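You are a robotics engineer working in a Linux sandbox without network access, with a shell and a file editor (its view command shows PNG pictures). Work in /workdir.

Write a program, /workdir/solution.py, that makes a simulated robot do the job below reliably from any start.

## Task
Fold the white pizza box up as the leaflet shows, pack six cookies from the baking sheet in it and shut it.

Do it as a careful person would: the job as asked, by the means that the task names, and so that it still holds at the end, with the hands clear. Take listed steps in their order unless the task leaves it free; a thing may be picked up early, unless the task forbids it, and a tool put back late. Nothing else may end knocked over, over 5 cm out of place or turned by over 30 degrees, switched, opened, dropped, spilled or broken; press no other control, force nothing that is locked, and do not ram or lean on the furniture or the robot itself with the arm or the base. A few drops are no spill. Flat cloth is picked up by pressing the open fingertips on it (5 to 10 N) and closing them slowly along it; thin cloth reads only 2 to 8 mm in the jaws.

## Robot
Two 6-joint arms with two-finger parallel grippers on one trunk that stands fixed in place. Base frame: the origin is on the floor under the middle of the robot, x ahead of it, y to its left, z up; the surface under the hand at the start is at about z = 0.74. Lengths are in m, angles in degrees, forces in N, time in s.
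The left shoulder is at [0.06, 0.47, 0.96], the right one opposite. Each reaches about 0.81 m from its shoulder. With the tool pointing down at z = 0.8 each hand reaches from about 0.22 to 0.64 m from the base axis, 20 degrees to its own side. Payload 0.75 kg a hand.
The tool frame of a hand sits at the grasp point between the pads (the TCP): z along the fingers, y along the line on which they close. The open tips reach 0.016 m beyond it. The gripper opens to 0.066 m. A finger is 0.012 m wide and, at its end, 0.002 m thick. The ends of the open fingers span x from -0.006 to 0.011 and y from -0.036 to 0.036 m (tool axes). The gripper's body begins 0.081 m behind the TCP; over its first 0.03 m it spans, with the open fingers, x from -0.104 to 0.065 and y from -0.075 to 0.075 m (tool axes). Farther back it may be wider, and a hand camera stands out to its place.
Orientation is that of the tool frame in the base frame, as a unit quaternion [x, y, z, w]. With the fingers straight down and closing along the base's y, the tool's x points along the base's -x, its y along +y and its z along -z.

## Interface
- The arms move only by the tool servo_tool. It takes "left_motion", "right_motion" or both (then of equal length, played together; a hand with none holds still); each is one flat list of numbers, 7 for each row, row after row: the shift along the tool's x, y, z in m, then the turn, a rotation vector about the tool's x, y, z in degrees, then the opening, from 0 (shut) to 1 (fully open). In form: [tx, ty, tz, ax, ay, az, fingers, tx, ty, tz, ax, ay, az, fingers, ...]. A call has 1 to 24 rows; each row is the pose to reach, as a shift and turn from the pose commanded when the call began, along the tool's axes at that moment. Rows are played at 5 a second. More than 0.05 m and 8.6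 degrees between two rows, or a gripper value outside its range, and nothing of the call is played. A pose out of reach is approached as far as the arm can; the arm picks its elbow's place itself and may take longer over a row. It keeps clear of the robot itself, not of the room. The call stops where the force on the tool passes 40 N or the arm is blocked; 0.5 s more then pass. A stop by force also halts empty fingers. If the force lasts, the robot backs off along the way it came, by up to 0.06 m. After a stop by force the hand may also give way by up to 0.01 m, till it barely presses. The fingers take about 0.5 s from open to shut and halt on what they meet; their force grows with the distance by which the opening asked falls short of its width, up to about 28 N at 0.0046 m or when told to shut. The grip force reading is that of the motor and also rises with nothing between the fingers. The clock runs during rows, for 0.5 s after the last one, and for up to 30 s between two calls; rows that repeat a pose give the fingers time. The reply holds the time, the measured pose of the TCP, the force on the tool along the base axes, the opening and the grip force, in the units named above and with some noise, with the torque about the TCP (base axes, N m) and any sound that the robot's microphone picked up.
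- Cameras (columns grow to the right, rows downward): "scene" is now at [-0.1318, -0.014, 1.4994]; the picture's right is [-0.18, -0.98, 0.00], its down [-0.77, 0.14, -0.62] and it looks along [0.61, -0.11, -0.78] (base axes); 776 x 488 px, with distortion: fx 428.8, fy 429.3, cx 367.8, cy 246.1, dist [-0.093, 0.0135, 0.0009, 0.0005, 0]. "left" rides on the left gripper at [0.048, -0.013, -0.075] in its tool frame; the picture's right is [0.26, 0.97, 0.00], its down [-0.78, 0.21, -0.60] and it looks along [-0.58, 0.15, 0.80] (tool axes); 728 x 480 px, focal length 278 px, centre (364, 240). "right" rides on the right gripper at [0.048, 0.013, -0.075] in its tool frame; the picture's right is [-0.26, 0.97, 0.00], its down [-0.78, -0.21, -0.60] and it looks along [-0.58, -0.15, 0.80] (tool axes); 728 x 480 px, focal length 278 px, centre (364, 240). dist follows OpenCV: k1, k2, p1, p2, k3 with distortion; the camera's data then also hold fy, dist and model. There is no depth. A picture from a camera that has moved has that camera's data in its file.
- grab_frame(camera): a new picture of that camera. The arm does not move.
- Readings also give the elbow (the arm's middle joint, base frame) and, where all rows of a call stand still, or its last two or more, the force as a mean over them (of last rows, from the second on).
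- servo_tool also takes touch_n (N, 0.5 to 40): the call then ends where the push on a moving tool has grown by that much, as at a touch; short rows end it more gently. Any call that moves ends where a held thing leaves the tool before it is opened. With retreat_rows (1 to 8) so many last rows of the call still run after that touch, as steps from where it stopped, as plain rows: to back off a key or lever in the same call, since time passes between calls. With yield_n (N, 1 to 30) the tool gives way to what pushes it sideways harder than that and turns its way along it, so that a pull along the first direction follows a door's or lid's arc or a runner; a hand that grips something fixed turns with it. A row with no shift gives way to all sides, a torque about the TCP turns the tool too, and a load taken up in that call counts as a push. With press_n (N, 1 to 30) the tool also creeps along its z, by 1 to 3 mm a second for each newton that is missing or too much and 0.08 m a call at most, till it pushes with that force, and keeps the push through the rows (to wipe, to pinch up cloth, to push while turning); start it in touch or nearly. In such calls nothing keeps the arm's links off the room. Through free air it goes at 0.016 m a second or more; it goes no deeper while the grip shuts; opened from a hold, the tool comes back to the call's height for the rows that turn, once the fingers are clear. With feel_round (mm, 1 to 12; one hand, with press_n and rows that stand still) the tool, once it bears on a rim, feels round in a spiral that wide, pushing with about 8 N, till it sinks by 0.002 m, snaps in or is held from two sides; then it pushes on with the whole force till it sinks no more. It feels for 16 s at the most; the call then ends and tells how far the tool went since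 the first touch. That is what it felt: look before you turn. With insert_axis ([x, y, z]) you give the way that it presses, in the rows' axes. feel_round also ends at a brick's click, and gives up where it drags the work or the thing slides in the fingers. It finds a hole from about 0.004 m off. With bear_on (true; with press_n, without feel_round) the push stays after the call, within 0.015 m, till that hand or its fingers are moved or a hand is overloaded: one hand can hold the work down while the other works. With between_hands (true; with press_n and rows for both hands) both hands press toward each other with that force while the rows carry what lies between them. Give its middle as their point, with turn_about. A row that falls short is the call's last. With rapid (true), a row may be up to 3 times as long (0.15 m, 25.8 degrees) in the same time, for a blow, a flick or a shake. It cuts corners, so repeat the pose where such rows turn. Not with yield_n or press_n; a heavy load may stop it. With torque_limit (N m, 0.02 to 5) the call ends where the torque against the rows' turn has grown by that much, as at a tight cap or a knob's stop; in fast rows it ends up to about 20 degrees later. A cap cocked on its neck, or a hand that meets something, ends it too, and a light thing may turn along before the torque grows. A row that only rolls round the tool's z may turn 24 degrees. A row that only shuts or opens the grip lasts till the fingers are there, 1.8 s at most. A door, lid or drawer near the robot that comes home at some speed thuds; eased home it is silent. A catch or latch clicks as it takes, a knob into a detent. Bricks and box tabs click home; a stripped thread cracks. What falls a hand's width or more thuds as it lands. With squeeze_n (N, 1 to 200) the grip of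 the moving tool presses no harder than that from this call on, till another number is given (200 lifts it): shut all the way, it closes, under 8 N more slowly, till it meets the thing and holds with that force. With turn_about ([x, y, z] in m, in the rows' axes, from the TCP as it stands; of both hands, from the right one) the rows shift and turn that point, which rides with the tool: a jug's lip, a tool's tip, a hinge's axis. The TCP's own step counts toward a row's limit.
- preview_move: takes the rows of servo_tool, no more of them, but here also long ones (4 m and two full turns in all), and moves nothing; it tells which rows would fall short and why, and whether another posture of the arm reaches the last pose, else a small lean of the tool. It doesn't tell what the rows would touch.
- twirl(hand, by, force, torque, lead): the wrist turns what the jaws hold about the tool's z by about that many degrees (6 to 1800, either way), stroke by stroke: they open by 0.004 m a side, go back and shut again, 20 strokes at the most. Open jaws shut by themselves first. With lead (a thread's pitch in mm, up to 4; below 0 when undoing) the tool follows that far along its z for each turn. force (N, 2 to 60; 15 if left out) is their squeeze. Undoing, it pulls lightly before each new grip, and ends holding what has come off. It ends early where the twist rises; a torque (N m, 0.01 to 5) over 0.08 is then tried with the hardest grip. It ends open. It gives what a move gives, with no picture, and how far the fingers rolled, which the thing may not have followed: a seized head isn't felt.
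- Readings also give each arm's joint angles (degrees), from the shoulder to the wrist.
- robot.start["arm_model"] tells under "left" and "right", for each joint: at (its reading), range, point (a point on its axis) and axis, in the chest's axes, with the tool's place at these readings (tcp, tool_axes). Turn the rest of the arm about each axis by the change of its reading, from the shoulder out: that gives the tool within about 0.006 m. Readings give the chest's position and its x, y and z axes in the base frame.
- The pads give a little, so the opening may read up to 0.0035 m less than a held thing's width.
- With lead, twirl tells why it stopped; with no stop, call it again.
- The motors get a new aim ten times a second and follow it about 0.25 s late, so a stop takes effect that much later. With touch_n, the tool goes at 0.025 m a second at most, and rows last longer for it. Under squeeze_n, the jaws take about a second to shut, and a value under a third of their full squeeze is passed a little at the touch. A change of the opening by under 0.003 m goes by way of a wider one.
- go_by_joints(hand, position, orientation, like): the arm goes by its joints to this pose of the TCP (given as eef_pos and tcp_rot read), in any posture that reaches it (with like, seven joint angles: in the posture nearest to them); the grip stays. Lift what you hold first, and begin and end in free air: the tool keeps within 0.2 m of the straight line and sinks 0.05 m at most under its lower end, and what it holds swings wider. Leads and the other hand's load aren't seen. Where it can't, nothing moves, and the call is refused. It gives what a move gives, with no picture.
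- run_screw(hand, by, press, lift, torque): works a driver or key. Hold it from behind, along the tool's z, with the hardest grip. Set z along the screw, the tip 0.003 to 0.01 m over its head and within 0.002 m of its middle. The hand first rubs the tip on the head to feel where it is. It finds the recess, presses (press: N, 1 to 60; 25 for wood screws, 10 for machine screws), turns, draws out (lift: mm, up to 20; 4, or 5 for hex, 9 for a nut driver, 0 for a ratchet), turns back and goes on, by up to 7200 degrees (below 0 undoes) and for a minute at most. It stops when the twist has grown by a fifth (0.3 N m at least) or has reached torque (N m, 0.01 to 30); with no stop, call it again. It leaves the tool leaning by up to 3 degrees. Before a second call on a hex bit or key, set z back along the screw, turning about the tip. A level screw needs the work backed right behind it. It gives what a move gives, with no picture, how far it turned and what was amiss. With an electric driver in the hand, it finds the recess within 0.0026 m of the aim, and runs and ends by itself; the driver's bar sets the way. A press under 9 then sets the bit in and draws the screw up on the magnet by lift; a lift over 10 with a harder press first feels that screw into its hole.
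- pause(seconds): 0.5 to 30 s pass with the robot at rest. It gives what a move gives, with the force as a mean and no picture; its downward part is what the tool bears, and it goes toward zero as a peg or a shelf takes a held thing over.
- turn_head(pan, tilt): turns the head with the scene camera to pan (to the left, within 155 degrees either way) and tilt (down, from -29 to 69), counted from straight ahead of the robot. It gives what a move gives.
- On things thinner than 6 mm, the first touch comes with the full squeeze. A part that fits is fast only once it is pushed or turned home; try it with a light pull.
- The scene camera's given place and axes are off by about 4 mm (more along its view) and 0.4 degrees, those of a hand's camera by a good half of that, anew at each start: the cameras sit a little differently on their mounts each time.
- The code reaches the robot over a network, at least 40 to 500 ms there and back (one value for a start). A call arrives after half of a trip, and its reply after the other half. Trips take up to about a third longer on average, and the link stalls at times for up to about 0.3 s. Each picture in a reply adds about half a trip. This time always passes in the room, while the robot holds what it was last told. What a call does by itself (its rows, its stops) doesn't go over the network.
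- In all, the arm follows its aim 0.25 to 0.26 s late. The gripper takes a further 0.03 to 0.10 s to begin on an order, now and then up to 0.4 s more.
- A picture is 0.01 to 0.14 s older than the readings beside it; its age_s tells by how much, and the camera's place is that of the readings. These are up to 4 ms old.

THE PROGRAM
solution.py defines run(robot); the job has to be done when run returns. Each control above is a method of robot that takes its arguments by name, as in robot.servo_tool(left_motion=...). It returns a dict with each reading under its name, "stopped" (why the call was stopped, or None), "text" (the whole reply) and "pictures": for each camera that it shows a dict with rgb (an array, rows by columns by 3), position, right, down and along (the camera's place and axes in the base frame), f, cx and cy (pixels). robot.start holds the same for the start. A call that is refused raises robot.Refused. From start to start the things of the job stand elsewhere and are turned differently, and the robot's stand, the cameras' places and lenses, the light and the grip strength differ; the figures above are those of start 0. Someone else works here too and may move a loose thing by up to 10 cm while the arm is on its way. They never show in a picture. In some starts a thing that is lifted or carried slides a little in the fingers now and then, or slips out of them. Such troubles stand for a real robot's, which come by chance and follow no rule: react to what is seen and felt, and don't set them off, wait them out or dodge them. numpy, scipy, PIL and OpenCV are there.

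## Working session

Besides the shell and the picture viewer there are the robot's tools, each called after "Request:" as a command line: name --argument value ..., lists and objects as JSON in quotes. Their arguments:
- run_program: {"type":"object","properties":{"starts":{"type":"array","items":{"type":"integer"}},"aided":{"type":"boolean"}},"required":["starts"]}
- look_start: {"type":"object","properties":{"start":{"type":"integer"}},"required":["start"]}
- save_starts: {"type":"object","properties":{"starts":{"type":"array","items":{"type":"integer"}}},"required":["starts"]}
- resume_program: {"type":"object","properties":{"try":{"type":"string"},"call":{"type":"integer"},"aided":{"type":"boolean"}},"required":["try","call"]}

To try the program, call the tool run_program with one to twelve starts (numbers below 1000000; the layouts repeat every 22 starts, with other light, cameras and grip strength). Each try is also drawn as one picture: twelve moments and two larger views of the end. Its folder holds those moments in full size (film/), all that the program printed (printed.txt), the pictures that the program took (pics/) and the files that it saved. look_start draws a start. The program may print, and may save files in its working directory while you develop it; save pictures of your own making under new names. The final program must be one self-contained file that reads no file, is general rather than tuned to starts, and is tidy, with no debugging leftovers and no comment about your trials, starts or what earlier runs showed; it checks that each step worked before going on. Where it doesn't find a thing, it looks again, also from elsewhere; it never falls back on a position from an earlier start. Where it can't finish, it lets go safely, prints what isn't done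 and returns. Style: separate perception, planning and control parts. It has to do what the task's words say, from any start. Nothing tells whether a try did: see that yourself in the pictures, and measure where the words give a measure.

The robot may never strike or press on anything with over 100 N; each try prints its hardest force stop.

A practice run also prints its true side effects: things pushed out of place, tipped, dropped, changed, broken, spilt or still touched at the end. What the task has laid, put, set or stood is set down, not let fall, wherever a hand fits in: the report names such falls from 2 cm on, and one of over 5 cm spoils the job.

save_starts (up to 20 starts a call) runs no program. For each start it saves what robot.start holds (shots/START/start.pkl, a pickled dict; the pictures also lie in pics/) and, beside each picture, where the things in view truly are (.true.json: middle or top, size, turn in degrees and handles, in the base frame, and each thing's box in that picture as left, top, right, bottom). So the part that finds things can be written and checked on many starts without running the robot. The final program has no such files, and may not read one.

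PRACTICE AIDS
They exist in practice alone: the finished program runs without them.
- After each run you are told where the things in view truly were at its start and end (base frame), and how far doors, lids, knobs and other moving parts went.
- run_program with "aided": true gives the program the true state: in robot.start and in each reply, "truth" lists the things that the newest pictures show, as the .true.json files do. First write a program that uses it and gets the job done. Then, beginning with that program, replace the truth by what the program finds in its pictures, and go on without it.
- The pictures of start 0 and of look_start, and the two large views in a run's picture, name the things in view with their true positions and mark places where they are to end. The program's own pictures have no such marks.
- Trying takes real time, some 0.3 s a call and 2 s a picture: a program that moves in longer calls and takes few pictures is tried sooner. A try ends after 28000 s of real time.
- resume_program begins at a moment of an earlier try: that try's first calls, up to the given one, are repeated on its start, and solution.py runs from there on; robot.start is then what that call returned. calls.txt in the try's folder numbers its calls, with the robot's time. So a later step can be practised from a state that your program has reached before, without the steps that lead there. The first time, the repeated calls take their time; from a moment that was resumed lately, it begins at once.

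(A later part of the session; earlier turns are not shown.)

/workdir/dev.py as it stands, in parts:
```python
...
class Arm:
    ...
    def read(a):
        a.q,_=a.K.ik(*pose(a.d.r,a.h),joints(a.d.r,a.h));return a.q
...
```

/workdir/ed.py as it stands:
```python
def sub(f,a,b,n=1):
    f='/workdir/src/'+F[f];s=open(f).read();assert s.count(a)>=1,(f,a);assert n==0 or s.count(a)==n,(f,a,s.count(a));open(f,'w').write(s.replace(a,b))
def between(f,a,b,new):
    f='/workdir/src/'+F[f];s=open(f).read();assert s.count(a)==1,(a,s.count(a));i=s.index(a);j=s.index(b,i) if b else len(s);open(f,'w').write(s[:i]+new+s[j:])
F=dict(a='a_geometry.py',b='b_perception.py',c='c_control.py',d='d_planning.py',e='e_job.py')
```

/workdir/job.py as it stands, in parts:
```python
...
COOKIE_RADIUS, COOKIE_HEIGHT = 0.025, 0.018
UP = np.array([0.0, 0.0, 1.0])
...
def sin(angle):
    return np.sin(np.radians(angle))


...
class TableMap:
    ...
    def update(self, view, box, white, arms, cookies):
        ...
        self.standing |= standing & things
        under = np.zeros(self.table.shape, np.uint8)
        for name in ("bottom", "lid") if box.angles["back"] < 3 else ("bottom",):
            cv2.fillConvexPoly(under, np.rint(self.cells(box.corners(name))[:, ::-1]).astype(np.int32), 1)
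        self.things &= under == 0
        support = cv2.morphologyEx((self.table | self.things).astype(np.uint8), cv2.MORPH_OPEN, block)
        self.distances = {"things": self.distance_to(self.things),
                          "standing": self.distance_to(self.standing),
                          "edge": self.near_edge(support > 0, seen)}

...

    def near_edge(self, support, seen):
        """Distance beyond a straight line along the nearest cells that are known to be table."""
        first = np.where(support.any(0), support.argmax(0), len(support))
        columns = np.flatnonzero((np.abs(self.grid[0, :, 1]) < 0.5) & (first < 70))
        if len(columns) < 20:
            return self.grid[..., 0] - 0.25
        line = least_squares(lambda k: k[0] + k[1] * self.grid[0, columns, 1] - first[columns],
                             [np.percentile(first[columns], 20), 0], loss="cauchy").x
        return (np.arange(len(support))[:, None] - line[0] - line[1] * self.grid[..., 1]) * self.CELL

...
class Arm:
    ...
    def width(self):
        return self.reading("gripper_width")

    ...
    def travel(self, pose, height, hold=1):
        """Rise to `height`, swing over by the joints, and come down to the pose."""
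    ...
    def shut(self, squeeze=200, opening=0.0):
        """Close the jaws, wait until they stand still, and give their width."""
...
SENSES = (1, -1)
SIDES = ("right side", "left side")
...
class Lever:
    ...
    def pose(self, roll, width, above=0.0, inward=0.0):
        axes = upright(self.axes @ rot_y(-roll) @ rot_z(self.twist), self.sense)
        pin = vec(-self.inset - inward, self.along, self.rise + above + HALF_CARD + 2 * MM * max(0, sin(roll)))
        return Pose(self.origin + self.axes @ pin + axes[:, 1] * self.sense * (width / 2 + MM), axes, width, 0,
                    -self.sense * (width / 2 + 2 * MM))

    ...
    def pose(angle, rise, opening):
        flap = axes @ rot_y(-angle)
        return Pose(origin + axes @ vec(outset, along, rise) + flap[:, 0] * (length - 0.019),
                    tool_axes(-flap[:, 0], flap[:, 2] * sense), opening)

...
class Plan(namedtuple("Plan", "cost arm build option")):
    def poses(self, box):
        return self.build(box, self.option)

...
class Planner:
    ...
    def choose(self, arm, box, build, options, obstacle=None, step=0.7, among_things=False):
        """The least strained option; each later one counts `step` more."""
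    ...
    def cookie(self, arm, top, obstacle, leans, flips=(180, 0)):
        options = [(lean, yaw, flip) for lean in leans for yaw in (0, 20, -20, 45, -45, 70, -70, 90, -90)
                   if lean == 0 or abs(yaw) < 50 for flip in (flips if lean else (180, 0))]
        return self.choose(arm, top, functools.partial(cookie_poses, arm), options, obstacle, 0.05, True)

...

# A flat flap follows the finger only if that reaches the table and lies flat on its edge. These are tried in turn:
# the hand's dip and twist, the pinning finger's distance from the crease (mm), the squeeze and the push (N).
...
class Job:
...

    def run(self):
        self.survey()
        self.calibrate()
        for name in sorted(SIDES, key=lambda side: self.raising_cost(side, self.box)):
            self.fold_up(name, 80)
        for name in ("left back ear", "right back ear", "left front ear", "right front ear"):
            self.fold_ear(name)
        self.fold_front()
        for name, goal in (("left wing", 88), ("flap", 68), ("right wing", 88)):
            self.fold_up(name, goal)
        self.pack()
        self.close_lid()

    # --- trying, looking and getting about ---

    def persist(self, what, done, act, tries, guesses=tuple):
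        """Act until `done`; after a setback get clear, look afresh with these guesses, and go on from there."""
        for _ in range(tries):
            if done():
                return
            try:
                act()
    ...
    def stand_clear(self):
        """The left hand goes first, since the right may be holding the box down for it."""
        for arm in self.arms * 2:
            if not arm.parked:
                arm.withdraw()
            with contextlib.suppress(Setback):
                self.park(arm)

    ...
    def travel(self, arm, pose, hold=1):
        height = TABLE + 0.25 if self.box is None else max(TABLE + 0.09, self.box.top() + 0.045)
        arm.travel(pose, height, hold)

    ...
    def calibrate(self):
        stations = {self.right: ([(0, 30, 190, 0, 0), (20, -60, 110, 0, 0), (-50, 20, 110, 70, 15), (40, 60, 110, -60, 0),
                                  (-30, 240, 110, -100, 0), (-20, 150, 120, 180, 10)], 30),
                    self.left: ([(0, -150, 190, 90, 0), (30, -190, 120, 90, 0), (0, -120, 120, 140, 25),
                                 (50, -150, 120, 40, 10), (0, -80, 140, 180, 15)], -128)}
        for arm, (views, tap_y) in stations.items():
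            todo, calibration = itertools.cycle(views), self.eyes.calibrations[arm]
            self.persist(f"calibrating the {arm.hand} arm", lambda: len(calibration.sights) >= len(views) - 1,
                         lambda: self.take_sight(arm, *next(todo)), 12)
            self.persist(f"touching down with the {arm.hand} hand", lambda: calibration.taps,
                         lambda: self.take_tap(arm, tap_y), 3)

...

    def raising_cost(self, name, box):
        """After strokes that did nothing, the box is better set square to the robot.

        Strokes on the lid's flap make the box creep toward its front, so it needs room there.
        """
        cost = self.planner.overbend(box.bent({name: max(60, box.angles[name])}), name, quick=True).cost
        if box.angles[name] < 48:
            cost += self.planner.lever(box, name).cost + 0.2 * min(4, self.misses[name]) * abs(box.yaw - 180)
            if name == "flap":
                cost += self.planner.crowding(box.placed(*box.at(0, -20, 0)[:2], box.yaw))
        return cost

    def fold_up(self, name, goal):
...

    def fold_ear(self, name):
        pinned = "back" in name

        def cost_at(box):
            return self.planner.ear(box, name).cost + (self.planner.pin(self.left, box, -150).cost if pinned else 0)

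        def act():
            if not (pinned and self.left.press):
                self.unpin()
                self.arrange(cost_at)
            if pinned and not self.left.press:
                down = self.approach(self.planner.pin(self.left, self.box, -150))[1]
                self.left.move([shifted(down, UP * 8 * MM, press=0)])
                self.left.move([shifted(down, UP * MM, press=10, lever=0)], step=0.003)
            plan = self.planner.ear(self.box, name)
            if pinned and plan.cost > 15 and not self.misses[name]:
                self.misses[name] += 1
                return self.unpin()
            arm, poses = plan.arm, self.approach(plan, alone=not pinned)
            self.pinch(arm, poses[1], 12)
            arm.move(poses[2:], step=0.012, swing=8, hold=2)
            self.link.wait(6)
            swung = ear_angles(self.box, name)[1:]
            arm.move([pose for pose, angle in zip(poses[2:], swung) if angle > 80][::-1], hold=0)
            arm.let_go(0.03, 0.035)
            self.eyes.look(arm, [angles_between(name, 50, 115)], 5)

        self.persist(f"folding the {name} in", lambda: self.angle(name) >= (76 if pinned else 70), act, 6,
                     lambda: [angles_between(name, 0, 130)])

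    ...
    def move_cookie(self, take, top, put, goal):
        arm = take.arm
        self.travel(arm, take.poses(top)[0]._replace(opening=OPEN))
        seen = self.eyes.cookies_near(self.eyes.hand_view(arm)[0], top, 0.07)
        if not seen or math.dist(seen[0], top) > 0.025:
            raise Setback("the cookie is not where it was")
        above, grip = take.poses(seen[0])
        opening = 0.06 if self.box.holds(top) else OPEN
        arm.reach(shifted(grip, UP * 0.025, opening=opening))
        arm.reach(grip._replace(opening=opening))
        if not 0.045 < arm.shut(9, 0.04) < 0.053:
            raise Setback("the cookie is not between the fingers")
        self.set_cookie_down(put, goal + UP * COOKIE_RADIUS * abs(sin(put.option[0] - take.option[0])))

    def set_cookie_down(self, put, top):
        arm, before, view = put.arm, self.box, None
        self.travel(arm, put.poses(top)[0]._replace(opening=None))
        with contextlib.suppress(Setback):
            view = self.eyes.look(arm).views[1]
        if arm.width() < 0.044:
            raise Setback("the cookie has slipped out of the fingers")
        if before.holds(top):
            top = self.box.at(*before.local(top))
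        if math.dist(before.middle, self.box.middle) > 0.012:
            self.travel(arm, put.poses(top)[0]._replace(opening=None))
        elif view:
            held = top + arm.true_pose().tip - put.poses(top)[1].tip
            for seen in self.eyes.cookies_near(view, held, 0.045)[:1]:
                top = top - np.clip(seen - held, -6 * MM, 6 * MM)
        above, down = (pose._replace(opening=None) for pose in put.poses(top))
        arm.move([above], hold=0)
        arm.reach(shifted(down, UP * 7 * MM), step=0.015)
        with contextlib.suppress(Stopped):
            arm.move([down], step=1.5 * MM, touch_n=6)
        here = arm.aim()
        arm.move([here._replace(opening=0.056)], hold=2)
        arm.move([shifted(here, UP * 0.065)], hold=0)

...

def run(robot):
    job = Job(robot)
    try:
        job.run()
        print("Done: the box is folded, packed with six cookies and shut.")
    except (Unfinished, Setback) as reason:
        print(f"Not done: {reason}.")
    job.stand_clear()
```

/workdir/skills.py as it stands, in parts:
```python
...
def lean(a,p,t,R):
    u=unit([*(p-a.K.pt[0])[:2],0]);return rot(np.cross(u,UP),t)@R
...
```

```bash
cd /workdir && cat build.py; cat src/a_geometry.py; sed -n 1,330p src/b_perception.py
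```

```text
import glob
open('job.py','w').write(''.join(open(f).read() for f in sorted(glob.glob('/workdir/src/*.py'))).rstrip()+'\n')
"""Fold the pizza box up, pack six cookies in it and shut it.

The parts are: geometry, perception, control, planning, and the steps of the job.
Lengths are in metres and angles in degrees, unless a name or a comment says mm.
"""
import contextlib
import copy
import functools
import itertools
import math
from collections import Counter, namedtuple

import cv2
import numpy as np
from scipy.optimize import least_squares
from scipy.spatial.transform import Rotation

# ============================================================================
# Geometry
# ============================================================================

MM = 1e-3
TABLE = 0.74
HALF_CARD = 1.5 * MM
COOKIE_RADIUS, COOKIE_HEIGHT = 0.025, 0.018
UP = np.array([0.0, 0.0, 1.0])
DOWN = np.diag([-1.0, 1.0, -1.0])       # the tool's axes with the fingers straight down
PLATE_EDGE, PLATE_TOP = 0.173, 0.84     # the plate that carries the arms overhangs the table


class Setback(Exception):
    """A step did not go as planned."""


def vec(*values):
    return np.array(values, float)


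def sin(angle):
    return np.sin(np.radians(angle))


def cos(angle):
    return np.cos(np.radians(angle))


def unit(v):
    v = np.asarray(v, float)
    return v / (np.linalg.norm(v, axis=-1, keepdims=True) + 1e-12)


def dot(a, b):
    return (a * b).sum(-1)


def cross(a, b):
    return a[..., [1, 2, 0]] * b[..., [2, 0, 1]] - a[..., [2, 0, 1]] * b[..., [1, 2, 0]]


def rot_x(angle):
    c, s = math.cos(math.radians(angle)), math.sin(math.radians(angle))
    return np.array([[1, 0, 0], [0, c, -s], [0, s, c]])


def rot_y(angle):
    c, s = math.cos(math.radians(angle)), math.sin(math.radians(angle))
    return np.array([[c, 0, s], [0, 1, 0], [-s, 0, c]])


def rot_z(angle):
    c, s = math.cos(math.radians(angle)), math.sin(math.radians(angle))
    return np.array([[c, -s, 0], [s, c, 0], [0, 0, 1]])


def turn(rotation_vector):
    return cv2.Rodrigues(np.radians(np.asarray(rotation_vector, float)))[0]


def turn_of(axes):
    return Rotation.from_matrix(axes).as_rotvec(degrees=True)


def tool_axes(fingers, closing):
    """The tool's axes, given where the fingers point and the line on which they close."""
    z = unit(fingers)
    y = unit(closing - z * dot(z, np.asarray(closing)))
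    return np.c_[cross(y, z), y, z]


# The blank in mm: the origin is the middle of the bottom, and y points to the lid.
# Each panel turns about a line through `hinge` and lies toward `heading` while flat.
Panel = namedtuple("Panel", "parent hinge heading length outline")


def both_halves(half):
    return half + [(-x, y) for x, y in reversed(half)]


def cut_blank():
    panels = {
        "bottom": Panel(None, (0, 0), 0, 0, both_halves([(96.5, -101.5), (96.5, 101.5)])),
        "front": Panel("bottom", (0, -101.5), -90, 48.2, both_halves([(97.7, -149.7), (97.7, -101.5)])),
        "rim": Panel("front", (0, -149.7), -90, 6.9, both_halves([(96, -156.6), (96, -149.7)])),
        "inner": Panel("rim", (0, -156.6), -90, 47, both_halves([(90.8, -203.6), (93.3, -156.6)])),
        "back": Panel("bottom", (0, 101.5), 90, 48.5, both_halves([(97, 101.5), (97, 150)])),
        "lid": Panel("back", (0, 150), 90, 192.5, both_halves([(92, 150), (92, 342.5)])),
        "flap": Panel("lid", (0, 342.5), 90, 40.9, both_halves([(89, 342.5), (75.8, 383.4)])),
    }
    side = [(96.5, -98), (144.6, -98), (144.6, 98), (96.5, 98)]
    front_ear = [(99, -98), (99, -158.8), (132.6, -158.8), (142.6, -140), (142.6, -98)]
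    back_ear = [(142.6, 98), (142.6, 135.7), (132.6, 155), (100, 155), (100, 98)]
    wing = [(92, 156.5), (103, 161.6), (113.5, 171), (123.5, 184.5), (132, 202), (132, 323), (92, 337)]
    for hand, s, heading in (("right", 1, 0), ("left", -1, 180)):
        def mirror(outline):
            return [(s * x, y) for x, y in outline[::s]]
        panels[hand + " side"] = Panel("bottom", (s * 96.5, 0), heading, 48.1, mirror(side))
        panels[hand + " front ear"] = Panel(hand + " side", (s * 120.8, -98), -90, 60.8, mirror(front_ear))
        panels[hand + " back ear"] = Panel(hand + " side", (s * 120.8, 98), 90, 57.6, mirror(back_ear))
        panels[hand + " wing"] = Panel("lid", (s * 92, 260), heading, 40, mirror(wing))
    return panels


PANELS = cut_blank()
NAMES = list(PANELS)
CREASES = NAMES[1:]


def ancestry(name):
    return [] if name == "bottom" else [name] + ancestry(PANELS[name].parent)


class Box:
    """Where the box lies on the table and how far each crease is bent."""

    def __init__(self, x, y, yaw, angles=None):
        self.x, self.y, self.yaw = x, y, yaw
        self.angles = dict.fromkeys(NAMES, 0.0) | (angles or {})
        self.middle = vec(x, y, TABLE + HALF_CARD)
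        self.axes = rot_z(yaw)
        self.known = {"bottom": (self.middle, self.axes)}

    def placed(self, x, y, yaw):
        return Box(x, y, yaw, self.angles)

    def bent(self, angles):
        return Box(self.x, self.y, self.yaw, self.angles | angles)

    def at(self, x, y, z):
        """A point given in mm along the bottom's axes."""
        return self.middle + self.axes @ vec(x, y, z) * MM

    def hinge(self, name):
        """A point on the panel's crease, and axes with x along the unbent panel and y along the crease."""
        panel = PANELS[name]
        origin, axes = self.frame(panel.parent)
        return origin + axes @ vec(*panel.hinge, 0) * MM, axes @ rot_z(panel.heading)

    def frame(self, name):
        """The origin and axes that take a point of the flat blank to where that panel has it now."""
        if name not in self.known:
            panel = PANELS[name]
            point, axes = self.hinge(name)
            axes = axes @ rot_y(-self.angles[name]) @ rot_z(-panel.heading)
            self.known[name] = point - axes @ vec(*panel.hinge, 0) * MM, axes
        return self.known[name]

    def frames(self):
        origins, axes = zip(*map(self.frame, NAMES))
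        return np.array(origins), np.array(axes)

    def point(self, name, x, y, z=0):
        """Where a point of a panel is, given in mm on the flat blank."""
        origin, axes = self.frame(name)
        return origin + axes @ vec(x, y, z) * MM

    def corners(self, name):
        return np.array([self.point(name, x, y) for x, y in PANELS[name].outline])

    def top(self):
        return max(self.corners(name)[:, 2].max() for name in NAMES)

    def local(self, point):
        """A point in mm along the bottom's axes."""
        return (point - self.middle) @ self.axes / MM

    def holds(self, point):
        return np.abs(self.local(point)[:2]).max() < 85


# ============================================================================
# Perception
# ============================================================================

class View:
    """One picture, with the best known place of its camera and how unsure that is (m, degrees)."""

    def __init__(self, picture, position, axes, slack):
        self.position, self.axes, self.slack = position, axes, slack
        self.focal = picture["f"]
        self.centre = vec(picture["cx"], picture["cy"]) - 0.5
        self.rgb = np.ascontiguousarray(picture["rgb"])
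        if "dist" in picture:
            self.rgb = self.straightened(picture)
        shade = cv2.GaussianBlur(np.log(self.rgb[..., ::2].astype(np.float32) + 12), (0, 0), 0.6)
        self.slopes = np.dstack([cv2.Sobel(shade, -1, 1, 0), cv2.Sobel(shade, -1, 0, 1)]) / 4
        light = self.rgb.max(2)
        arms = (light < 0.3 * np.percentile(light[::4, ::4], 98)).astype(np.uint8)
        grain = np.ones((5, 5) if "dist" in picture else (11, 11))
        arms = cv2.morphologyEx(arms, cv2.MORPH_OPEN, grain)
        if position[0] < PLATE_EDGE:
            grid = np.mgrid[:arms.shape[0], :arms.shape[1]][::-1].transpose(1, 2, 0)
            arms |= self.on_plane(grid, PLATE_TOP)[..., 0] < PLATE_EDGE + 4 * MM
        self.clear = 1 - cv2.dilate(arms, np.ones((7, 7))).astype(np.float32)

    def straightened(self, picture):
        (cx, cy), f = self.centre, self.focal
        lens = np.array([[f, 0, cx], [0, picture["fy"], cy], [0, 0, 1]])
        ideal = np.array([[f, 0, cx], [0, f, cy], [0, 0, 1]])
        maps = cv2.initUndistortRectifyMap(lens, np.array(picture["dist"]), None, ideal,
                                           self.rgb.shape[1::-1], cv2.CV_32FC1)
        return cv2.remap(self.rgb, *maps, cv2.INTER_CUBIC)

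    def project(self, points):
        local = (points - self.position) @ self.axes
        depth = np.maximum(local[..., 2], 1e-3)
        return local[..., :2] / depth[..., None] * self.focal + self.centre, depth

    def ray(self, pixels):
        flat = (pixels - self.centre) / self.focal
        return unit(np.concatenate([flat, np.ones_like(flat[..., :1])], -1) @ self.axes.T)

    def on_plane(self, pixels, height):
        rays = self.ray(pixels)
        return self.position + rays * ((height - self.position[2]) / np.minimum(rays[..., 2:], -1e-3))

    def shows(self, points):
        pixels, depth = self.project(points)
        return (sample(self.clear, pixels[:, None])[:, 0] > 0.5) & (depth > 0.03)


def sample(image, pixels):
    if not pixels.size:
        return np.zeros(pixels.shape[:2] + image.shape[2:])
    return cv2.remap(image, pixels.astype(np.float32), None, cv2.INTER_LINEAR)


def trace_blank(step=7):
    """Points along the blank's edges: place, outward direction, panel, and the panel beyond a crease or -1."""
    rows = []

    def trace(outline, own, creases):
        for a, b in zip(np.array(outline, float), np.roll(outline, -1, 0)):
            length = np.linalg.norm(b - a)
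            out = vec(b[1] - a[1], a[0] - b[0]) / length
            beyond = [n for n in creases if abs(dot(out, rot_z(PANELS[n].heading)[:2, 0])) > 0.99
                      and abs(dot(out, a - PANELS[n].hinge)) < 1]
            count = round(length / (step * (1.6 if beyond else 1)))
            if beyond != [own]:
                rows.extend([*(a + (b - a) * (i + 0.5) / count) * MM, 0, *out, 0, NAMES.index(own),
                             NAMES.index(beyond[0]) if beyond else -1] for i in range(count))

    for name, panel in PANELS.items():
        trace(panel.outline, name, [n for n in CREASES if name in (n, PANELS[n].parent)])
    for x in (-71, 34.5):
        trace([(x, -96.7), (x, -92.5), (x + 36.5, -92.5), (x + 36.5, -96.7)], "bottom", [])
    rows = np.array(rows)
    return rows[:, :3], rows[:, 3:6], rows[:, 6].astype(int), rows[:, 7].astype(int)


def fence_panels():
    """Each panel as half planes (a, b, c), with a x + b y < c inside."""
    fences = np.zeros((len(NAMES), 7, 3)) + [0, 0, 1]
    for i, panel in enumerate(PANELS.values()):
        corners = np.array(panel.outline) * MM
        out = unit((np.roll(corners, -1, 0) - corners)[:, ::-1] * [1, -1])
        fences[i, :len(corners)] = np.c_[out, dot(out, corners)]
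    return fences


EDGE_POINT, EDGE_OUT, EDGE_PANEL, EDGE_BEYOND = trace_blank()
FENCES = fence_panels()
MOVES_WITH = np.array([[crease in ancestry(name) for crease in CREASES] for name in NAMES])

# `across` points from the white face over the edge; `cut` edges are darker than the face beside them.
Edges = namedtuple("Edges", "point across pixel normal depth cut weight panel")


def crossings(view, points, own, origins, axes):
    """Whether another panel hides each point, and whether one lies behind it."""
    eye = np.einsum("pij,pi->pj", axes, view.position - origins)[:, None]
    local = (points[None] - origins[:, None]) @ axes
    ray = unit(eye - local)
    reach = -local[..., 2] / np.where(np.abs(ray[..., 2]) < 1e-6, 1e-6, ray[..., 2])
    hit = local[..., :2] + reach[..., None] * ray[..., :2]
    outside = (hit @ FENCES[..., :2].transpose(0, 2, 1) - FENCES[:, None, :, 2]).max(2)
    other = (np.arange(len(NAMES))[:, None, None] != own).all(2)
    return (other & (outside < MM) & (reach > MM / 3)).any(0), (other & (outside < 0) & (reach < -MM)).any(0)


def expected_edges(view, box, skip=(), masked=True):
    """The edges that this view should show of the box, without the panels that ride on the creases in `skip`."""
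    origins, axes = box.frames()
    loose = MOVES_WITH[:, [CREASES.index(name) for name in skip]].any(1)
    pick = ~loose[EDGE_PANEL] & ((EDGE_BEYOND < 0) | ~loose[EDGE_BEYOND])
    panel, beyond = EDGE_PANEL[pick], EDGE_BEYOND[pick]
    point = np.einsum("nij,nj->ni", axes[panel], EDGE_POINT[pick]) + origins[panel]
    out = np.einsum("nij,nj->ni", axes[panel], EDGE_OUT[pick])
    onward = np.einsum("nij,nj->ni", axes[beyond], EDGE_OUT[pick])
    face = axes[panel][..., 2]
    sight = unit(view.position - point)
    across = cross(cross(face, out), sight)
    length = np.linalg.norm(across, axis=1)
    across = unit(across) * np.sign(dot(across, out))[:, None]
    crease = beyond >= 0
    cut = ~crease & (dot(out, sight) > 0.12)
    offset = np.where(crease, 1.3, np.abs(dot(face, across)) * np.where(dot(out, sight) > 0, -1, 1))
    shift = across * (offset * HALF_CARD)[:, None]
    hidden, white = crossings(view, point - shift * cut[:, None], np.c_[panel, beyond], origins, axes)
    keep = ~hidden & (length > 0.3) & (~crease | (dot(onward, across) < -0.1) & (dot(out, across) > 0.1))
    if masked:
        keep &= view.shows(point)
    weight = length * np.where(white & ~cut, 0.25, np.where(crease, 0.7, 1))
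    far = keep & cut & white
    point = np.r_[(point + shift)[keep], (point - shift)[far]]
    across = np.r_[across[keep], -across[far]]
    pixel, depth = view.project(point)
    return Edges(point, across, pixel, unit(across @ view.axes[:, :2]), depth,
                 *(np.r_[column[keep], column[far]] for column in (cut, weight, panel)))


def contrast(slopes, normal, cut):
    """The step from card to what lies beyond: darker in blue, or of another hue where no cut edge shows."""
    red = -(slopes[..., 0] * normal[..., 0] + slopes[..., 2] * normal[..., 1])
    blue = -(slopes[..., 1] * normal[..., 0] + slopes[..., 3] * normal[..., 1])
    return np.maximum(blue, np.where(cut, 0, np.abs(blue - red)))


def belief(step):
    return step ** 2 / (step ** 2 + 0.11 ** 2)


def profiles(view, edges, reach):
    """The contrast along each edge's normal, out to `reach` pixels either way."""
    offsets = np.arange(-math.ceil(reach), math.ceil(reach) + 1.0)
    pixels = edges.pixel[:, None] + offsets[:, None] * edges.normal[:, None]
    steps = contrast(sample(view.slopes, pixels), edges.normal[:, None], edges.cut[:, None])
    return offsets, steps * sample(view.clear, pixels)


def reach_in(view, edges, blur):
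    """An error of `blur` metres in pixels."""
    return np.clip(blur * view.focal / edges.depth, 1.2, 16)


def support(views, box, blur=MM, skip=()):
    """For each panel, the weight of its edges that the pictures bear out and of all that they should show."""
    found, shown = np.zeros((2, len(NAMES)))
    for view in views:
        edges = expected_edges(view, box, skip)
        reach = reach_in(view, edges, blur)
        offsets, steps = profiles(view, edges, 1.5 * reach.max(initial=1))
        best = (belief(steps) * np.exp(-0.5 * (offsets / reach[:, None]) ** 2)).max(1)
        found += np.bincount(edges.panel, best * edges.weight, len(NAMES))
        shown += np.bincount(edges.panel, edges.weight, len(NAMES))
    return found, shown


def merit(views, box, blur=MM, skip=()):
    found, shown = support(views, box, blur, skip)
    return found.sum() - 0.35 * shown.sum()


def bears_out(view, box, least, share):
    found, shown = (part.sum() for part in support([view], box))
    return found >= max(least, share * shown)


def edge_equations(view, box, blur, skip):
    """Offsets of the seen edges (m), their weights, and their slopes by box pose, creases and camera pose."""
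    edges = expected_edges(view, box, skip)
    reach = reach_in(view, edges, blur)
    offsets, steps = profiles(view, edges, 2 * reach.max(initial=1) + 1)
    peak = (steps[:, 1:-1] >= steps[:, :-2]) & (steps[:, 1:-1] >= steps[:, 2:])
    worth = peak * belief(steps[:, 1:-1] * 0.5) * np.exp(-0.5 * (offsets[1:-1] / reach[:, None]) ** 2)
    rows, best = np.arange(len(steps)), worth.argmax(1) + 1
    before, top, after = (steps[rows, best + i] for i in (-1, 0, 1))
    shift = offsets[best] + np.clip(0.5 * (before - after) / np.minimum(before - 2 * top + after, -1e-6), -0.5, 0.5)
    seen = view.ray(edges.pixel + shift[:, None] * edges.normal)
    lever = edges.point - view.position
    gap = dot(seen, edges.across) * np.linalg.norm(lever, axis=1)
    noise = np.hypot(0.6 * edges.depth / view.focal, max(0.6 * MM, blur / 3))
    weight = edges.weight * belief(top) * (worth.max(1) > 0.02) / (noise ** 2 + gap ** 2) / 3
    degree = math.radians(1)
    by_pose = np.c_[edges.across[:, :2], cross(edges.point - box.middle, edges.across)[:, 2] * degree]
    by_crease = np.stack([cross(edges.across, edges.point - point) @ axes[:, 1] * degree
                          for point, axes in map(box.hinge, CREASES)], 1) * MOVES_WITH[edges.panel]
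    by_camera = -np.c_[edges.across, cross(lever, edges.across) * degree]
    return gap, weight, np.c_[by_pose, by_crease], by_camera


def fit_box(views, box, freedom, blurs, skip=(), play=(0.02, 0.02, 4)):
    """Pull the box and the cameras onto the seen edges; `freedom` is how far each crease may be off.

    Returns the box and the spread that is left in x, y, yaw and each crease.
    """
    own = 3 + len(CREASES)
    spreads = np.r_[play, [freedom.get(name, 0.01) for name in CREASES],
                    np.concatenate([np.repeat(view.slack, 3) for view in views])]
    change = np.zeros(len(spreads))
    for blur in blurs:
        normal, pull = np.diag(spreads ** -2.0), -change / spreads ** 2
        for i, view in enumerate(views):
            gap, weight, by_box, by_camera = edge_equations(view, box, blur, skip)
            slopes = np.zeros((len(gap), len(spreads)))
            slopes[:, :own], slopes[:, own + 6 * i:own + 6 * i + 6] = by_box, by_camera
            normal += slopes.T @ (slopes * weight[:, None])
            pull += slopes.T @ (weight * gap)
        step = np.linalg.solve(normal, pull)
        change += step
        box = Box(box.x + step[0], box.y + step[1], box.yaw + step[2],
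                  {name: max(box.angles[name] + d, -8) for name, d in zip(CREASES, step[3:own])})
        for view, d in zip(views, step[own:].reshape(-1, 6)):
            view.position, view.axes = view.position + d[:3], turn(d[3:]) @ view.axes
    spread = np.sqrt(np.diag(np.linalg.inv(normal)))
    return box, dict(zip(["x", "y", "yaw"] + CREASES, spread))


def search_box(view, box, radius, yaws, skip=(), count=3):
    """The likeliest places for a box of this shape within `radius` of where it was."""
    maps = np.array([cv2.dilate(belief(contrast(view.slopes, vec(cos(h), sin(h)).astype(np.float32), False)),
                                np.ones((4, 4))) for h in range(0, 360, 30)])
    maps = (maps - 0.4) * view.clear
    maps[:, [0, -1]] = maps[:, :, [0, -1]] = 0
    height, width = view.clear.shape
    line = np.arange(-radius, radius + MM, 6 * MM)
    shifts = np.array([(x, y, 0) for x in line for y in line if math.hypot(x, y) <= radius + MM])
    moved = (shifts @ view.axes).astype(np.float32).T[..., None]
    results = []
    for yaw in yaws:
        edges = expected_edges(view, box.placed(box.x, box.y, yaw), skip, masked=False)
        pick = np.flatnonzero(edges.weight > 0.4)[::3]
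        x, y, z = moved + ((edges.point[pick] - view.position) @ view.axes).astype(np.float32).T[:, None]
        column = np.clip(x / z * view.focal + float(view.centre[0] + 1), 0, width - 1).astype(np.int32)
        row = np.clip(y / z * view.focal + float(view.centre[1] + 1), 0, height - 1).astype(np.int32)
        heading = np.rint(np.degrees(np.arctan2(*edges.normal[pick].T[::-1])) / 30).astype(np.int32) % 12
        votes = maps.take((heading * height + row) * width + column) @ edges.weight[pick]
        results += [(votes[i], box.x + shifts[i, 0], box.y + shifts[i, 1], yaw) for i in np.argsort(-votes)[:8]]
    places = []
    for _, x, y, yaw in sorted(results, reverse=True):
        if all(math.hypot(x - p.x, y - p.y) + abs(yaw - p.yaw) * 3 * MM > 0.02 for p in places):
            places.append(box.placed(x, y, yaw))
            if len(places) == count:
                break
    return places


Sighting = namedtuple("Sighting", "box views spread match")


def locate(views, places, freedom, skip):
    """The best fit of the box's steady panels, starting from each of these places."""
    fits = []
    for box in places:
        trial = [copy.copy(view) for view in views]
        box, _ = fit_box(trial[:1], box, {}, vec(8, 5, 3) * MM, skip)
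        trial[0] = copy.copy(views[0])
        box, spread = fit_box(trial, box, freedom, vec(5, 3, 2) * MM, skip)
        found, shown = (part.sum() for part in support(trial, box, 1.5 * MM, skip))
        fits.append((found - 0.35 * shown, Sighting(box, trial, spread, found / (shown + 8))))
    return max(fits, key=lambda fit: fit[0])[1]


def track(views, box, guesses=(), give=3.0):
    """Find the box again in new views, of which the first is the scene camera's.

    Each entry of `guesses` lists other angles for some creases; the best of each list is taken.
    Creases that have been bent may be `give` degrees off.
    """
    skip = sorted({name for options in guesses for name in options[0]})
    freedom = {name: give if angle > 2.5 else 0.5 for name, angle in box.angles.items()}
    seen = None
    for radius, swing in ((0.03, 6), (0.14, 39)):
        if seen is None or seen.match < 0.55:
            places = search_box(views[0], box, radius, box.yaw + np.arange(-swing, swing + 1, 3), skip, 2)
            seen = locate(views, places + [seen.box if seen else box], freedom, skip)
    box, views = seen.box, seen.views
    for options in guesses:
        skip = [name for name in skip if name not in options[0]]
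        box = max((box.bent(angles) for angles in options), key=lambda guess: merit(views, guess, 2 * MM, skip))
        freedom |= dict.fromkeys(options[0], 6.0)
    box, spread = fit_box(views, box, freedom, vec(3, 2, 1, 1) * MM)
    found, shown = support(views, box, 1.5 * MM)
    return Sighting(box, views, spread, found.sum() / (shown.sum() + 8))


def angles_between(name, low, high, step=2.5):
    return [{name: angle} for angle in np.arange(low, high + step / 2, step)]


def card_colour(view, box):
    points = np.array([box.point(name, x, y + middle) for name, middle in (("bottom", 0), ("lid", 246))
                       for x in range(-60, 61, 20) for y in range(-60, 61, 20)])
    colours = sample(view.rgb, view.project(points)[0][:, None])[:, 0][view.shows(points)]
    return np.percentile(colours, 70, axis=0) if len(colours) > 10 else None


def purple(colours):
    """Whether colours, given as shares of the card's, are those of icing."""
    red, green, blue = np.moveaxis(colours, -1, 0)
    return (blue > 1.45 * green) & (red > 1.1 * green) & (blue > 0.25)


def pale(colours):
    return (colours.min(-1) > 0.7) & (colours.min(-1) > 0.77 * colours.max(-1))


Disc = namedtuple("Disc", "top filled on_white")
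```

```bash
cd /workdir && awk 'length>120{print FILENAME":"FNR": "$0}' src/*.py; python3 -m pyflakes job.py 2>&1 | head; python3 - <<'E'
import ast,re
s=open('/workdir/job.py').read();t=ast.parse(s)
names={n.name for n in ast.walk(t) if isinstance(n,(ast.FunctionDef,ast.ClassDef))}|{x.id for n in t.body if isinstance(n,ast.Assign) for x in ast.walk(n.targets[0]) if isinstance(x,ast.Name)}
print([n for n in names if len(re.findall(r'\b'+n+r'\b',s))<2])
for f in ast.walk(t):
    if isinstance(f,ast.FunctionDef):
        st={x.id for x in ast.walk(f) if isinstance(x,ast.Name) and isinstance(x.ctx,ast.Store)}|{a.arg for a in f.args.args}
        ld={x.id for x in ast.walk(f) if isinstance(x,ast.Name) and isinstance(x.ctx,ast.Load)}
        if st-ld-{'_','self'}: print(f.name,st-ld-{'_','self'})
E
```

```text
src/d_planning.py:267:         return [(angle, angle + min(72, lid + 0.3 * max(0, angle - back)), 12) for angle in np.linspace(back - 12, 89, 13)]
src/d_planning.py:459:                 take = self.cookie(arm, top, walls, range(max(0, lean - 15), lean + 16, 5), [flip] if lean else [180, 0])
src/d_planning.py:479:         return self.choose(self.right, box, raise_lid_poses, list(itertools.product((45, 38, 30, 22), SENSES)), obstacle)
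src/e_job.py:167:         stations = {self.right: ([(0, 30, 190, 0, 0), (20, -60, 110, 0, 0), (-50, 20, 110, 70, 15), (40, 60, 110, -60, 0),
python3.13: No module named pyflakes
[]
near_edge {'seen'}
move_cookie {'above'}
```

```bash
cd /workdir && PYTHONPATH=/workdir python3 - <<'E'
from ed import *
sub('d','''        return [(angle, angle + min(72, lid + 0.3 * max(0, angle - back)), 12) for angle in np.linspace(back - 12, 89, 13)]''','''        return [(angle, angle + min(72, lid + 0.3 * max(0, angle - back)), 12)
                for angle in np.linspace(back - 12, 89, 13)]''')
sub('d','''                take = self.cookie(arm, top, walls, range(max(0, lean - 15), lean + 16, 5), [flip] if lean else [180, 0])''','''                leans = range(max(0, lean - 15), lean + 16, 5)
                take = self.cookie(arm, top, walls, leans, [flip] if lean else [180, 0])''')
sub('d','''        return self.choose(self.right, box, raise_lid_poses, list(itertools.product((45, 38, 30, 22), SENSES)), obstacle)''','''        options = list(itertools.product((45, 38, 30, 22), SENSES))
        return self.choose(self.right, box, raise_lid_poses, options, obstacle)''')
sub('b','self.near_edge(support > 0, seen)','self.near_edge(support > 0)')
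sub('b','def near_edge(self, support, seen):','def near_edge(self, support):')
between('e','        stations = {self.right','            todo, calibration =','''        for arm, tap_y in ((self.right, 30), (self.left, -128)):
            views = SIGHTS[arm.hand]
''')
sub('e','''# A flat flap follows the finger only''','''# Where each hand's camera looks at the blank from, to calibrate its arm: a point (mm on the box), a yaw and a lean.
SIGHTS = {"right": [(0, 30, 190, 0, 0), (20, -60, 110, 0, 0), (-50, 20, 110, 70, 15), (40, 60, 110, -60, 0),
                    (-30, 240, 110, -100, 0), (-20, 150, 120, 180, 10)],
          "left": [(0, -150, 190, 90, 0), (30, -190, 120, 90, 0), (0, -120, 120, 140, 25), (50, -150, 120, 40, 10),
                   (0, -80, 140, 180, 15)]}

# A flat flap follows the finger only''')
between('e','    def run(self):','    # --- trying, looking','''    def steps(self):
        return {"finding the flat box": self.survey,
                "calibrating the arms": self.calibrate,
                "folding the sides up": self.fold_sides,
                "folding the ears in": self.fold_ears,
                "folding and locking the front wall": self.fold_front,
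                "folding the lid's wings and flap": self.fold_lid_edges,
                "packing six cookies": self.pack,
                "shutting the lid": self.close_lid}

''')
sub('e','''    def raising_cost(''','''    def fold_sides(self):
        for name in sorted(SIDES, key=lambda side: self.raising_cost(side, self.box)):
            self.fold_up(name, 80)

    def fold_lid_edges(self):
        for name, goal in (("left wing", 88), ("flap", 68), ("right wing", 88)):
            self.fold_up(name, goal)

    def raising_cost(''')
sub('e','''    def fold_ear(self''','''    def fold_ears(self):
        for name in ("left back ear", "right back ear", "left front ear", "right front ear"):
            self.fold_ear(name)

    def fold_ear(self''')
sub('e','''        self.set_cookie_down(put, goal + UP * COOKIE_RADIUS * abs(sin(put.option[0] - take.option[0])))

    def set_cookie_down(self, put, top):
''','''        try:
            self.deliver_cookie(put, goal + UP * COOKIE_RADIUS * abs(sin(put.option[0] - take.option[0])))
        except Setback as setback:
            if arm.opening < 0.044 < arm.width() and not isinstance(setback, Slipped):
                self.travel(arm, above._replace(opening=None))
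                self.set_cookie_down(arm, above, grip)
            raise

    def deliver_cookie(self, put, top):
        """Carry the cookie over its place, and allow for where the box lies now and how the cookie sits in the jaws."""
''')
sub('e','''        above, down = (pose._replace(opening=None) for pose in put.poses(top))
''','''        self.set_cookie_down(arm, *put.poses(top))

    def set_cookie_down(self, arm, *poses):
        above, down = (pose._replace(opening=None) for pose in poses)
''')
between('e','def run(robot):','','''def run(robot):
    job = Job(robot)
    steps = job.steps()
    for number, step in enumerate(steps.values()):
        try:
            step()
        except Exception as reason:     # whatever went wrong, the hands must still let go and get clear
            print(f"Gave up at: {reason}. Not done: {', '.join(list(steps)[number:])}.")
            break
    else:
        print("Done: the box is folded, packed with six cookies and shut.")
    job.stand_clear()
''')
E
python3 build.py; awk 'length>120{print FILENAME":"FNR": "$0}' src/*.py; python3 dry2.py 3 5; cp job.py solution.py; cp -r src /tmp/src_067
```

```text
3 3s/943s (334,-65,143) ls (370,-65,143) p140 rs p140 lbe earR!12 rbe (400,-95,180) lfe (340,-35,180) earL rfe (370,-65,180) fw roll(0,0.05,1,0)c2/1/5 llw p136 lf p126 rlw (430,-65,180) p136 (415,-35,180) pack cl15/30 cl0/15 cl10/25 cl0/10 cl0/10 cl0/0 shut 0 tuck(12,0,25,-1)c1 bs(10,0,-90)c1
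5 16s/950s (311,-299,203) ls (325,-239,203) p140 rs (430,-269,180) p140 lbe rbe lfe rfe fw (340,-149,180) roll(0,0.05,1,0)c2/1/1 llw (340,-119,175) p136 lf p126 rlw (430,-119,180) p136 pack cr15/0 cr5/0 cr0/0 cl20/35 Sl0/0 cr15/0 cl5/20 shut 0 tuck(12,0,50,-1)c1 bs(10,0,-90)c1
```

Request:
run_program --starts '[127,128,130,131,111,115,119,121,123,129,113,118]'

```text
start 127: the program ran to its end; ended at 1689 s after 850 calls; force stops 2, the hardest at 43 N; side effects: none; picture: runs/067_start127/film.png
truly, at the start (base frame, m): white pizza box middle [0.361, -0.142, 0.741], turned 168.0 degrees; cookie middle [0.332, 0.128, 0.753], turned 124.0 degrees; white pizza box inside top [0.361, -0.144, 0.743], turned 168.0 degrees; cookie middle [0.392, 0.225, 0.753], turned 74.0 degrees; cookie middle [0.313, 0.205, 0.753], turned 174.0 degrees; cookie middle [0.491, 0.167, 0.753], turned -76.0 degrees; cookie middle [0.472, 0.244, 0.753], turned -26.0 degrees; cookie middle [0.412, 0.147, 0.753], turned 24.0 degrees; white pizza box right side middle [0.243, -0.118, 0.741], turned to 0.0 degrees (shut 90.0, open 0.0); stand pillar middle [0.466, 0.352, 0.789], turned -90.0 degrees; white pizza box right front ear middle [0.269, 0.007, 0.741], turned to -0.0 degrees (shut 90.0, open 0.0); baking sheet middle [0.402, 0.186, 0.742], turned 104.0 degrees; white pizza box front wall middle [0.386, -0.019, 0.741], turned to -0.0 degrees (shut 90.0, open 0.0); white pizza box wall top middle [0.392, 0.008, 0.741], turned to -0.0 degrees (shut 90.0, open 0.0); stand pillar middle [0.518, 0.352, 0.789], turned -90.0 degrees; white pizza box inner wall middle [0.397, 0.034, 0.741], turned to 0.0 degrees (shut 90.0, open 0.0)
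truly, at the end (base frame, m): white pizza box middle [0.436, -0.099, 0.741], turned 179.0 degrees; stand pillar middle [0.466, 0.352, 0.789], turned -90.0 degrees; pink ice cream ball middle [0.476, 0.44, 0.771], turned -20.0 degrees; stand pillar middle [0.518, 0.352, 0.789], turned -90.0 degrees; purple t-shirt middle [0.289, -0.707, 0.771]; purple ice cream ball middle [0.546, 0.44, 0.771], turned 120.0 degrees; wafer roll middle [0.566, 0.352, 0.783], turned -90.0 degrees; white pizza box back wall middle [0.433, -0.202, 0.766], turned to 87.5 degrees (shut 90.0, open 0.0); baking sheet middle [0.402, 0.186, 0.742], turned 104.0 degrees; wafer roll middle [0.602, 0.352, 0.783], turned -90.0 degrees; blue ice cream ball middle [0.616, 0.44, 0.771], turned -90.0 degrees; topping board middle [0.601, 0.4, 0.755], turned -90.0 degrees; wafer roll middle [0.638, 0.352, 0.783], turned -90.0 degrees; white pizza box right lid wing middle [0.344, -0.101, 0.767], turned to 91.1 degrees (shut 90.0, open 0.0); white pizza box right side middle [0.339, -0.097, 0.766], turned to 89.6 degrees (shut 90.0, open 0.0); white pizza box lid middle [0.435, -0.106, 0.786], turned to 94.4 degrees (shut 90.0, open 0.0)
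truly, parts that move: white pizza box right side turns from 90 (shut) to 0 (open) degrees: 0 at the start, 0 to 137 on the way, 89.6 at the end; white pizza box right front ear turns from 90 (shut) to 0 (open) degrees: -0 at the start, -3.7 to 143.5 on the way, 89.6 at the end; white pizza box front wall turns from 90 (shut) to 0 (open) degrees: -0 at the start, -0.1 to 90.6 on the way, 89.4 at the end; white pizza box wall top turns from 90 (shut) to 0 (open) degrees: -0 at the start, -0.1 to 96.5 on the way, 92.9 at the end; white pizza box inner wall turns from 90 (shut) to 0 (open) degrees: 0 at the start, 0 to 110.3 on the way, 86.3 at the end; white pizza box lid flap turns from 90 (shut) to 0 (open) degrees: 0 at the start, -0.1 to 125 on the way, 85.3 at the end; white pizza box lid turns from 90 (shut) to 0 (open) degrees: 0 at the start, -0.8 to 94.5 on the way, 94.4 at the end; white pizza box right lid wing turns from 90 (shut) to 0 (open) degrees: 0 at the start, 0 to 167 on the way, 91.1 at the end
Done: the box is folded, packed with six cookies and shut.

start 128: the program ran to its end; ended at 1254 s after 706 calls; force stops 0; side effects: none; picture: runs/067_start128/film.png
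truly, at the start (base frame, m): white pizza box middle [0.31, -0.148, 0.741], turned 178.0 degrees; cookie middle [0.536, 0.124, 0.753], turned -96.0 degrees; white pizza box inside top [0.31, -0.15, 0.743], turned 178.0 degrees; cookie middle [0.463, 0.212, 0.753], turned 54.0 degrees; cookie middle [0.381, 0.22, 0.753], turned 154.0 degrees; cookie middle [0.544, 0.204, 0.753], turned -46.0 degrees; cookie middle [0.455, 0.133, 0.753], turned 4.0 degrees; cookie middle [0.373, 0.141, 0.753], turned 104.0 degrees; white pizza box front wall middle [0.314, -0.022, 0.741], turned to -0.0 degrees (shut 90.0, open 0.0); stand pillar middle [0.466, 0.352, 0.789], turned -90.0 degrees; white pizza box wall top middle [0.314, 0.005, 0.741], turned to -0.0 degrees (shut 90.0, open 0.0); white pizza box right front ear middle [0.193, -0.017, 0.741], turned to -0.0 degrees (shut 90.0, open 0.0); white pizza box right side middle [0.189, -0.144, 0.741], turned to 0.0 degrees (shut 90.0, open 0.0); white pizza box inner wall middle [0.315, 0.032, 0.741], turned to 0.0 degrees (shut 90.0, open 0.0); baking sheet middle [0.459, 0.172, 0.742], turned 84.0 degrees; stand pillar middle [0.518, 0.352, 0.789], turned -90.0 degrees
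truly, at the end (base frame, m): stand pillar middle [0.466, 0.352, 0.789], turned -90.0 degrees; pink ice cream ball middle [0.476, 0.44, 0.771], turned -20.0 degrees; stand pillar middle [0.518, 0.352, 0.789], turned -90.0 degrees; purple t-shirt middle [0.289, -0.707, 0.771]; purple ice cream ball middle [0.546, 0.44, 0.771], turned 120.0 degrees; wafer roll middle [0.566, 0.352, 0.783], turned -90.0 degrees; wafer roll middle [0.602, 0.352, 0.783], turned -90.0 degrees; blue ice cream ball middle [0.616, 0.44, 0.771], turned -90.0 degrees; topping board middle [0.601, 0.4, 0.755], turned -90.0 degrees; white pizza box back wall middle [0.434, -0.153, 0.766], turned to 87.5 degrees (shut 90.0, open 0.0); baking sheet middle [0.459, 0.172, 0.742], turned 84.0 degrees; wafer roll middle [0.638, 0.352, 0.783], turned -90.0 degrees; checked dishcloth middle [0.551, -0.7, 0.742]
truly, parts that move: white pizza box front wall turns from 90 (shut) to 0 (open) degrees: -0 at the start, -0.1 to 90.6 on the way, 89.4 at the end; white pizza box wall top turns from 90 (shut) to 0 (open) degrees: -0 at the start, -0 to 97.4 on the way, 93.7 at the end; white pizza box right front ear turns from 90 (shut) to 0 (open) degrees: -0 at the start, -4.1 to 144 on the way, 89.6 at the end; white pizza box right side turns from 90 (shut) to 0 (open) degrees: 0 at the start, 0 to 137.3 on the way, 89.6 at the end; white pizza box inner wall turns from 90 (shut) to 0 (open) degrees: 0 at the start, 0 to 110.4 on the way, 85.4 at the end; white pizza box lid flap turns from 90 (shut) to 0 (open) degrees: 0 at the start, 0 to 123.6 on the way, 86.2 at the end; white pizza box lid turns from 90 (shut) to 0 (open) degrees: 0 at the start, -1.2 to 93.5 on the way, 93.5 at the end; white pizza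 box right lid wing turns from 90 (shut) to 0 (open) degrees: 0 at the start, 0 to 161.3 on the way, 90.3 at the end
packing six cookies: the cookie is not between the fingers
Done: the box is folded, packed with six cookies and shut.

start 130: the program ran to its end; ended at 1300 s after 766 calls; force stops 1, the hardest at 45 N; side effects: none; picture: runs/067_start130/film.png
truly, at the start (base frame, m): white pizza box middle [0.404, -0.028, 0.741], turned -175.0 degrees; cookie middle [0.314, 0.22, 0.753], turned 140.0 degrees; white pizza box inside top [0.404, -0.029, 0.743], turned -175.0 degrees; cookie middle [0.396, 0.22, 0.753], turned -120.0 degrees; cookie middle [0.314, 0.3, 0.753], turned 90.0 degrees; cookie middle [0.478, 0.3, 0.753], turned -70.0 degrees; cookie middle [0.396, 0.3, 0.753], turned -170.0 degrees; cookie middle [0.478, 0.22, 0.753], turned -20.0 degrees; white pizza box right front ear middle [0.272, 0.089, 0.741], turned to -0.0 degrees (shut 90.0, open 0.0); white pizza box right side middle [0.283, -0.038, 0.741], turned to 0.0 degrees (shut 90.0, open 0.0); white pizza box front wall middle [0.392, 0.098, 0.741], turned to -0.0 degrees (shut 90.0, open 0.0); white pizza box wall top middle [0.39, 0.125, 0.741], turned to -0.0 degrees (shut 90.0, open 0.0); white pizza box inner wall middle [0.388, 0.152, 0.741], turned to 0.0 degrees (shut 90.0, open 0.0); baking sheet middle [0.396, 0.26, 0.742], turned -90.0 degrees; stand pillar middle [0.516, 0.452, 0.789], turned -90.0 degrees; white pizza box right back ear middle [0.295, -0.163, 0.741], turned to 0.0 degrees (shut 90.0, open 0.0)
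truly, at the end (base frame, m): purple t-shirt middle [0.339, -0.607, 0.771]; stand pillar middle [0.516, 0.452, 0.789], turned -90.0 degrees; pink ice cream ball middle [0.526, 0.54, 0.771], turned -20.0 degrees; baking sheet middle [0.396, 0.26, 0.742], turned -90.0 degrees; stand pillar middle [0.568, 0.452, 0.789], turned -90.0 degrees; wafer roll middle [0.616, 0.452, 0.783], turned -90.0 degrees; purple ice cream ball middle [0.596, 0.54, 0.771], turned 120.0 degrees; white pizza box back wall middle [0.448, -0.168, 0.766], turned to 89.0 degrees (shut 90.0, open 0.0); wafer roll middle [0.652, 0.452, 0.783], turned -90.0 degrees; checked dishcloth middle [0.601, -0.6, 0.742]; topping board middle [0.651, 0.5, 0.755], turned -90.0 degrees; blue ice cream ball middle [0.666, 0.54, 0.771], turned -90.0 degrees; wafer roll middle [0.688, 0.452, 0.783], turned -90.0 degrees
truly, parts that move: white pizza box right front ear turns from 90 (shut) to 0 (open) degrees: -0 at the start, -0.7 to 145.9 on the way, 89.6 at the end; white pizza box right side turns from 90 (shut) to 0 (open) degrees: 0 at the start, 0 to 133.8 on the way, 89.5 at the end; white pizza box front wall turns from 90 (shut) to 0 (open) degrees: -0 at the start, -0.1 to 90.6 on the way, 89.4 at the end; white pizza box wall top turns from 90 (shut) to 0 (open) degrees: -0 at the start, -0.3 to 88.6 on the way, 88.1 at the end; white pizza box inner wall turns from 90 (shut) to 0 (open) degrees: 0 at the start, 0 to 110.6 on the way, 91.1 at the end; white pizza box right back ear turns from 90 (shut) to 0 (open) degrees: 0 at the start, 0 to 162 on the way, 89.9 at the end; white pizza box back wall turns from 90 (shut) to 0 (open) degrees: -0 at the start, -2.1 to 90.5 on the way, 89 at the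 end; white pizza box lid flap turns from 90 (shut) to 0 (open) degrees: 0 at the start, 0 to 124.9 on the way, 87.1 at the end
packing six cookies: the cookie is not where it was
Done: the box is folded, packed with six cookies and shut.

start 131: the program ran to its end; ended at 1218 s after 779 calls; force stops 2, the hardest at 40 N; side effects: none; picture: runs/067_start131/film.png
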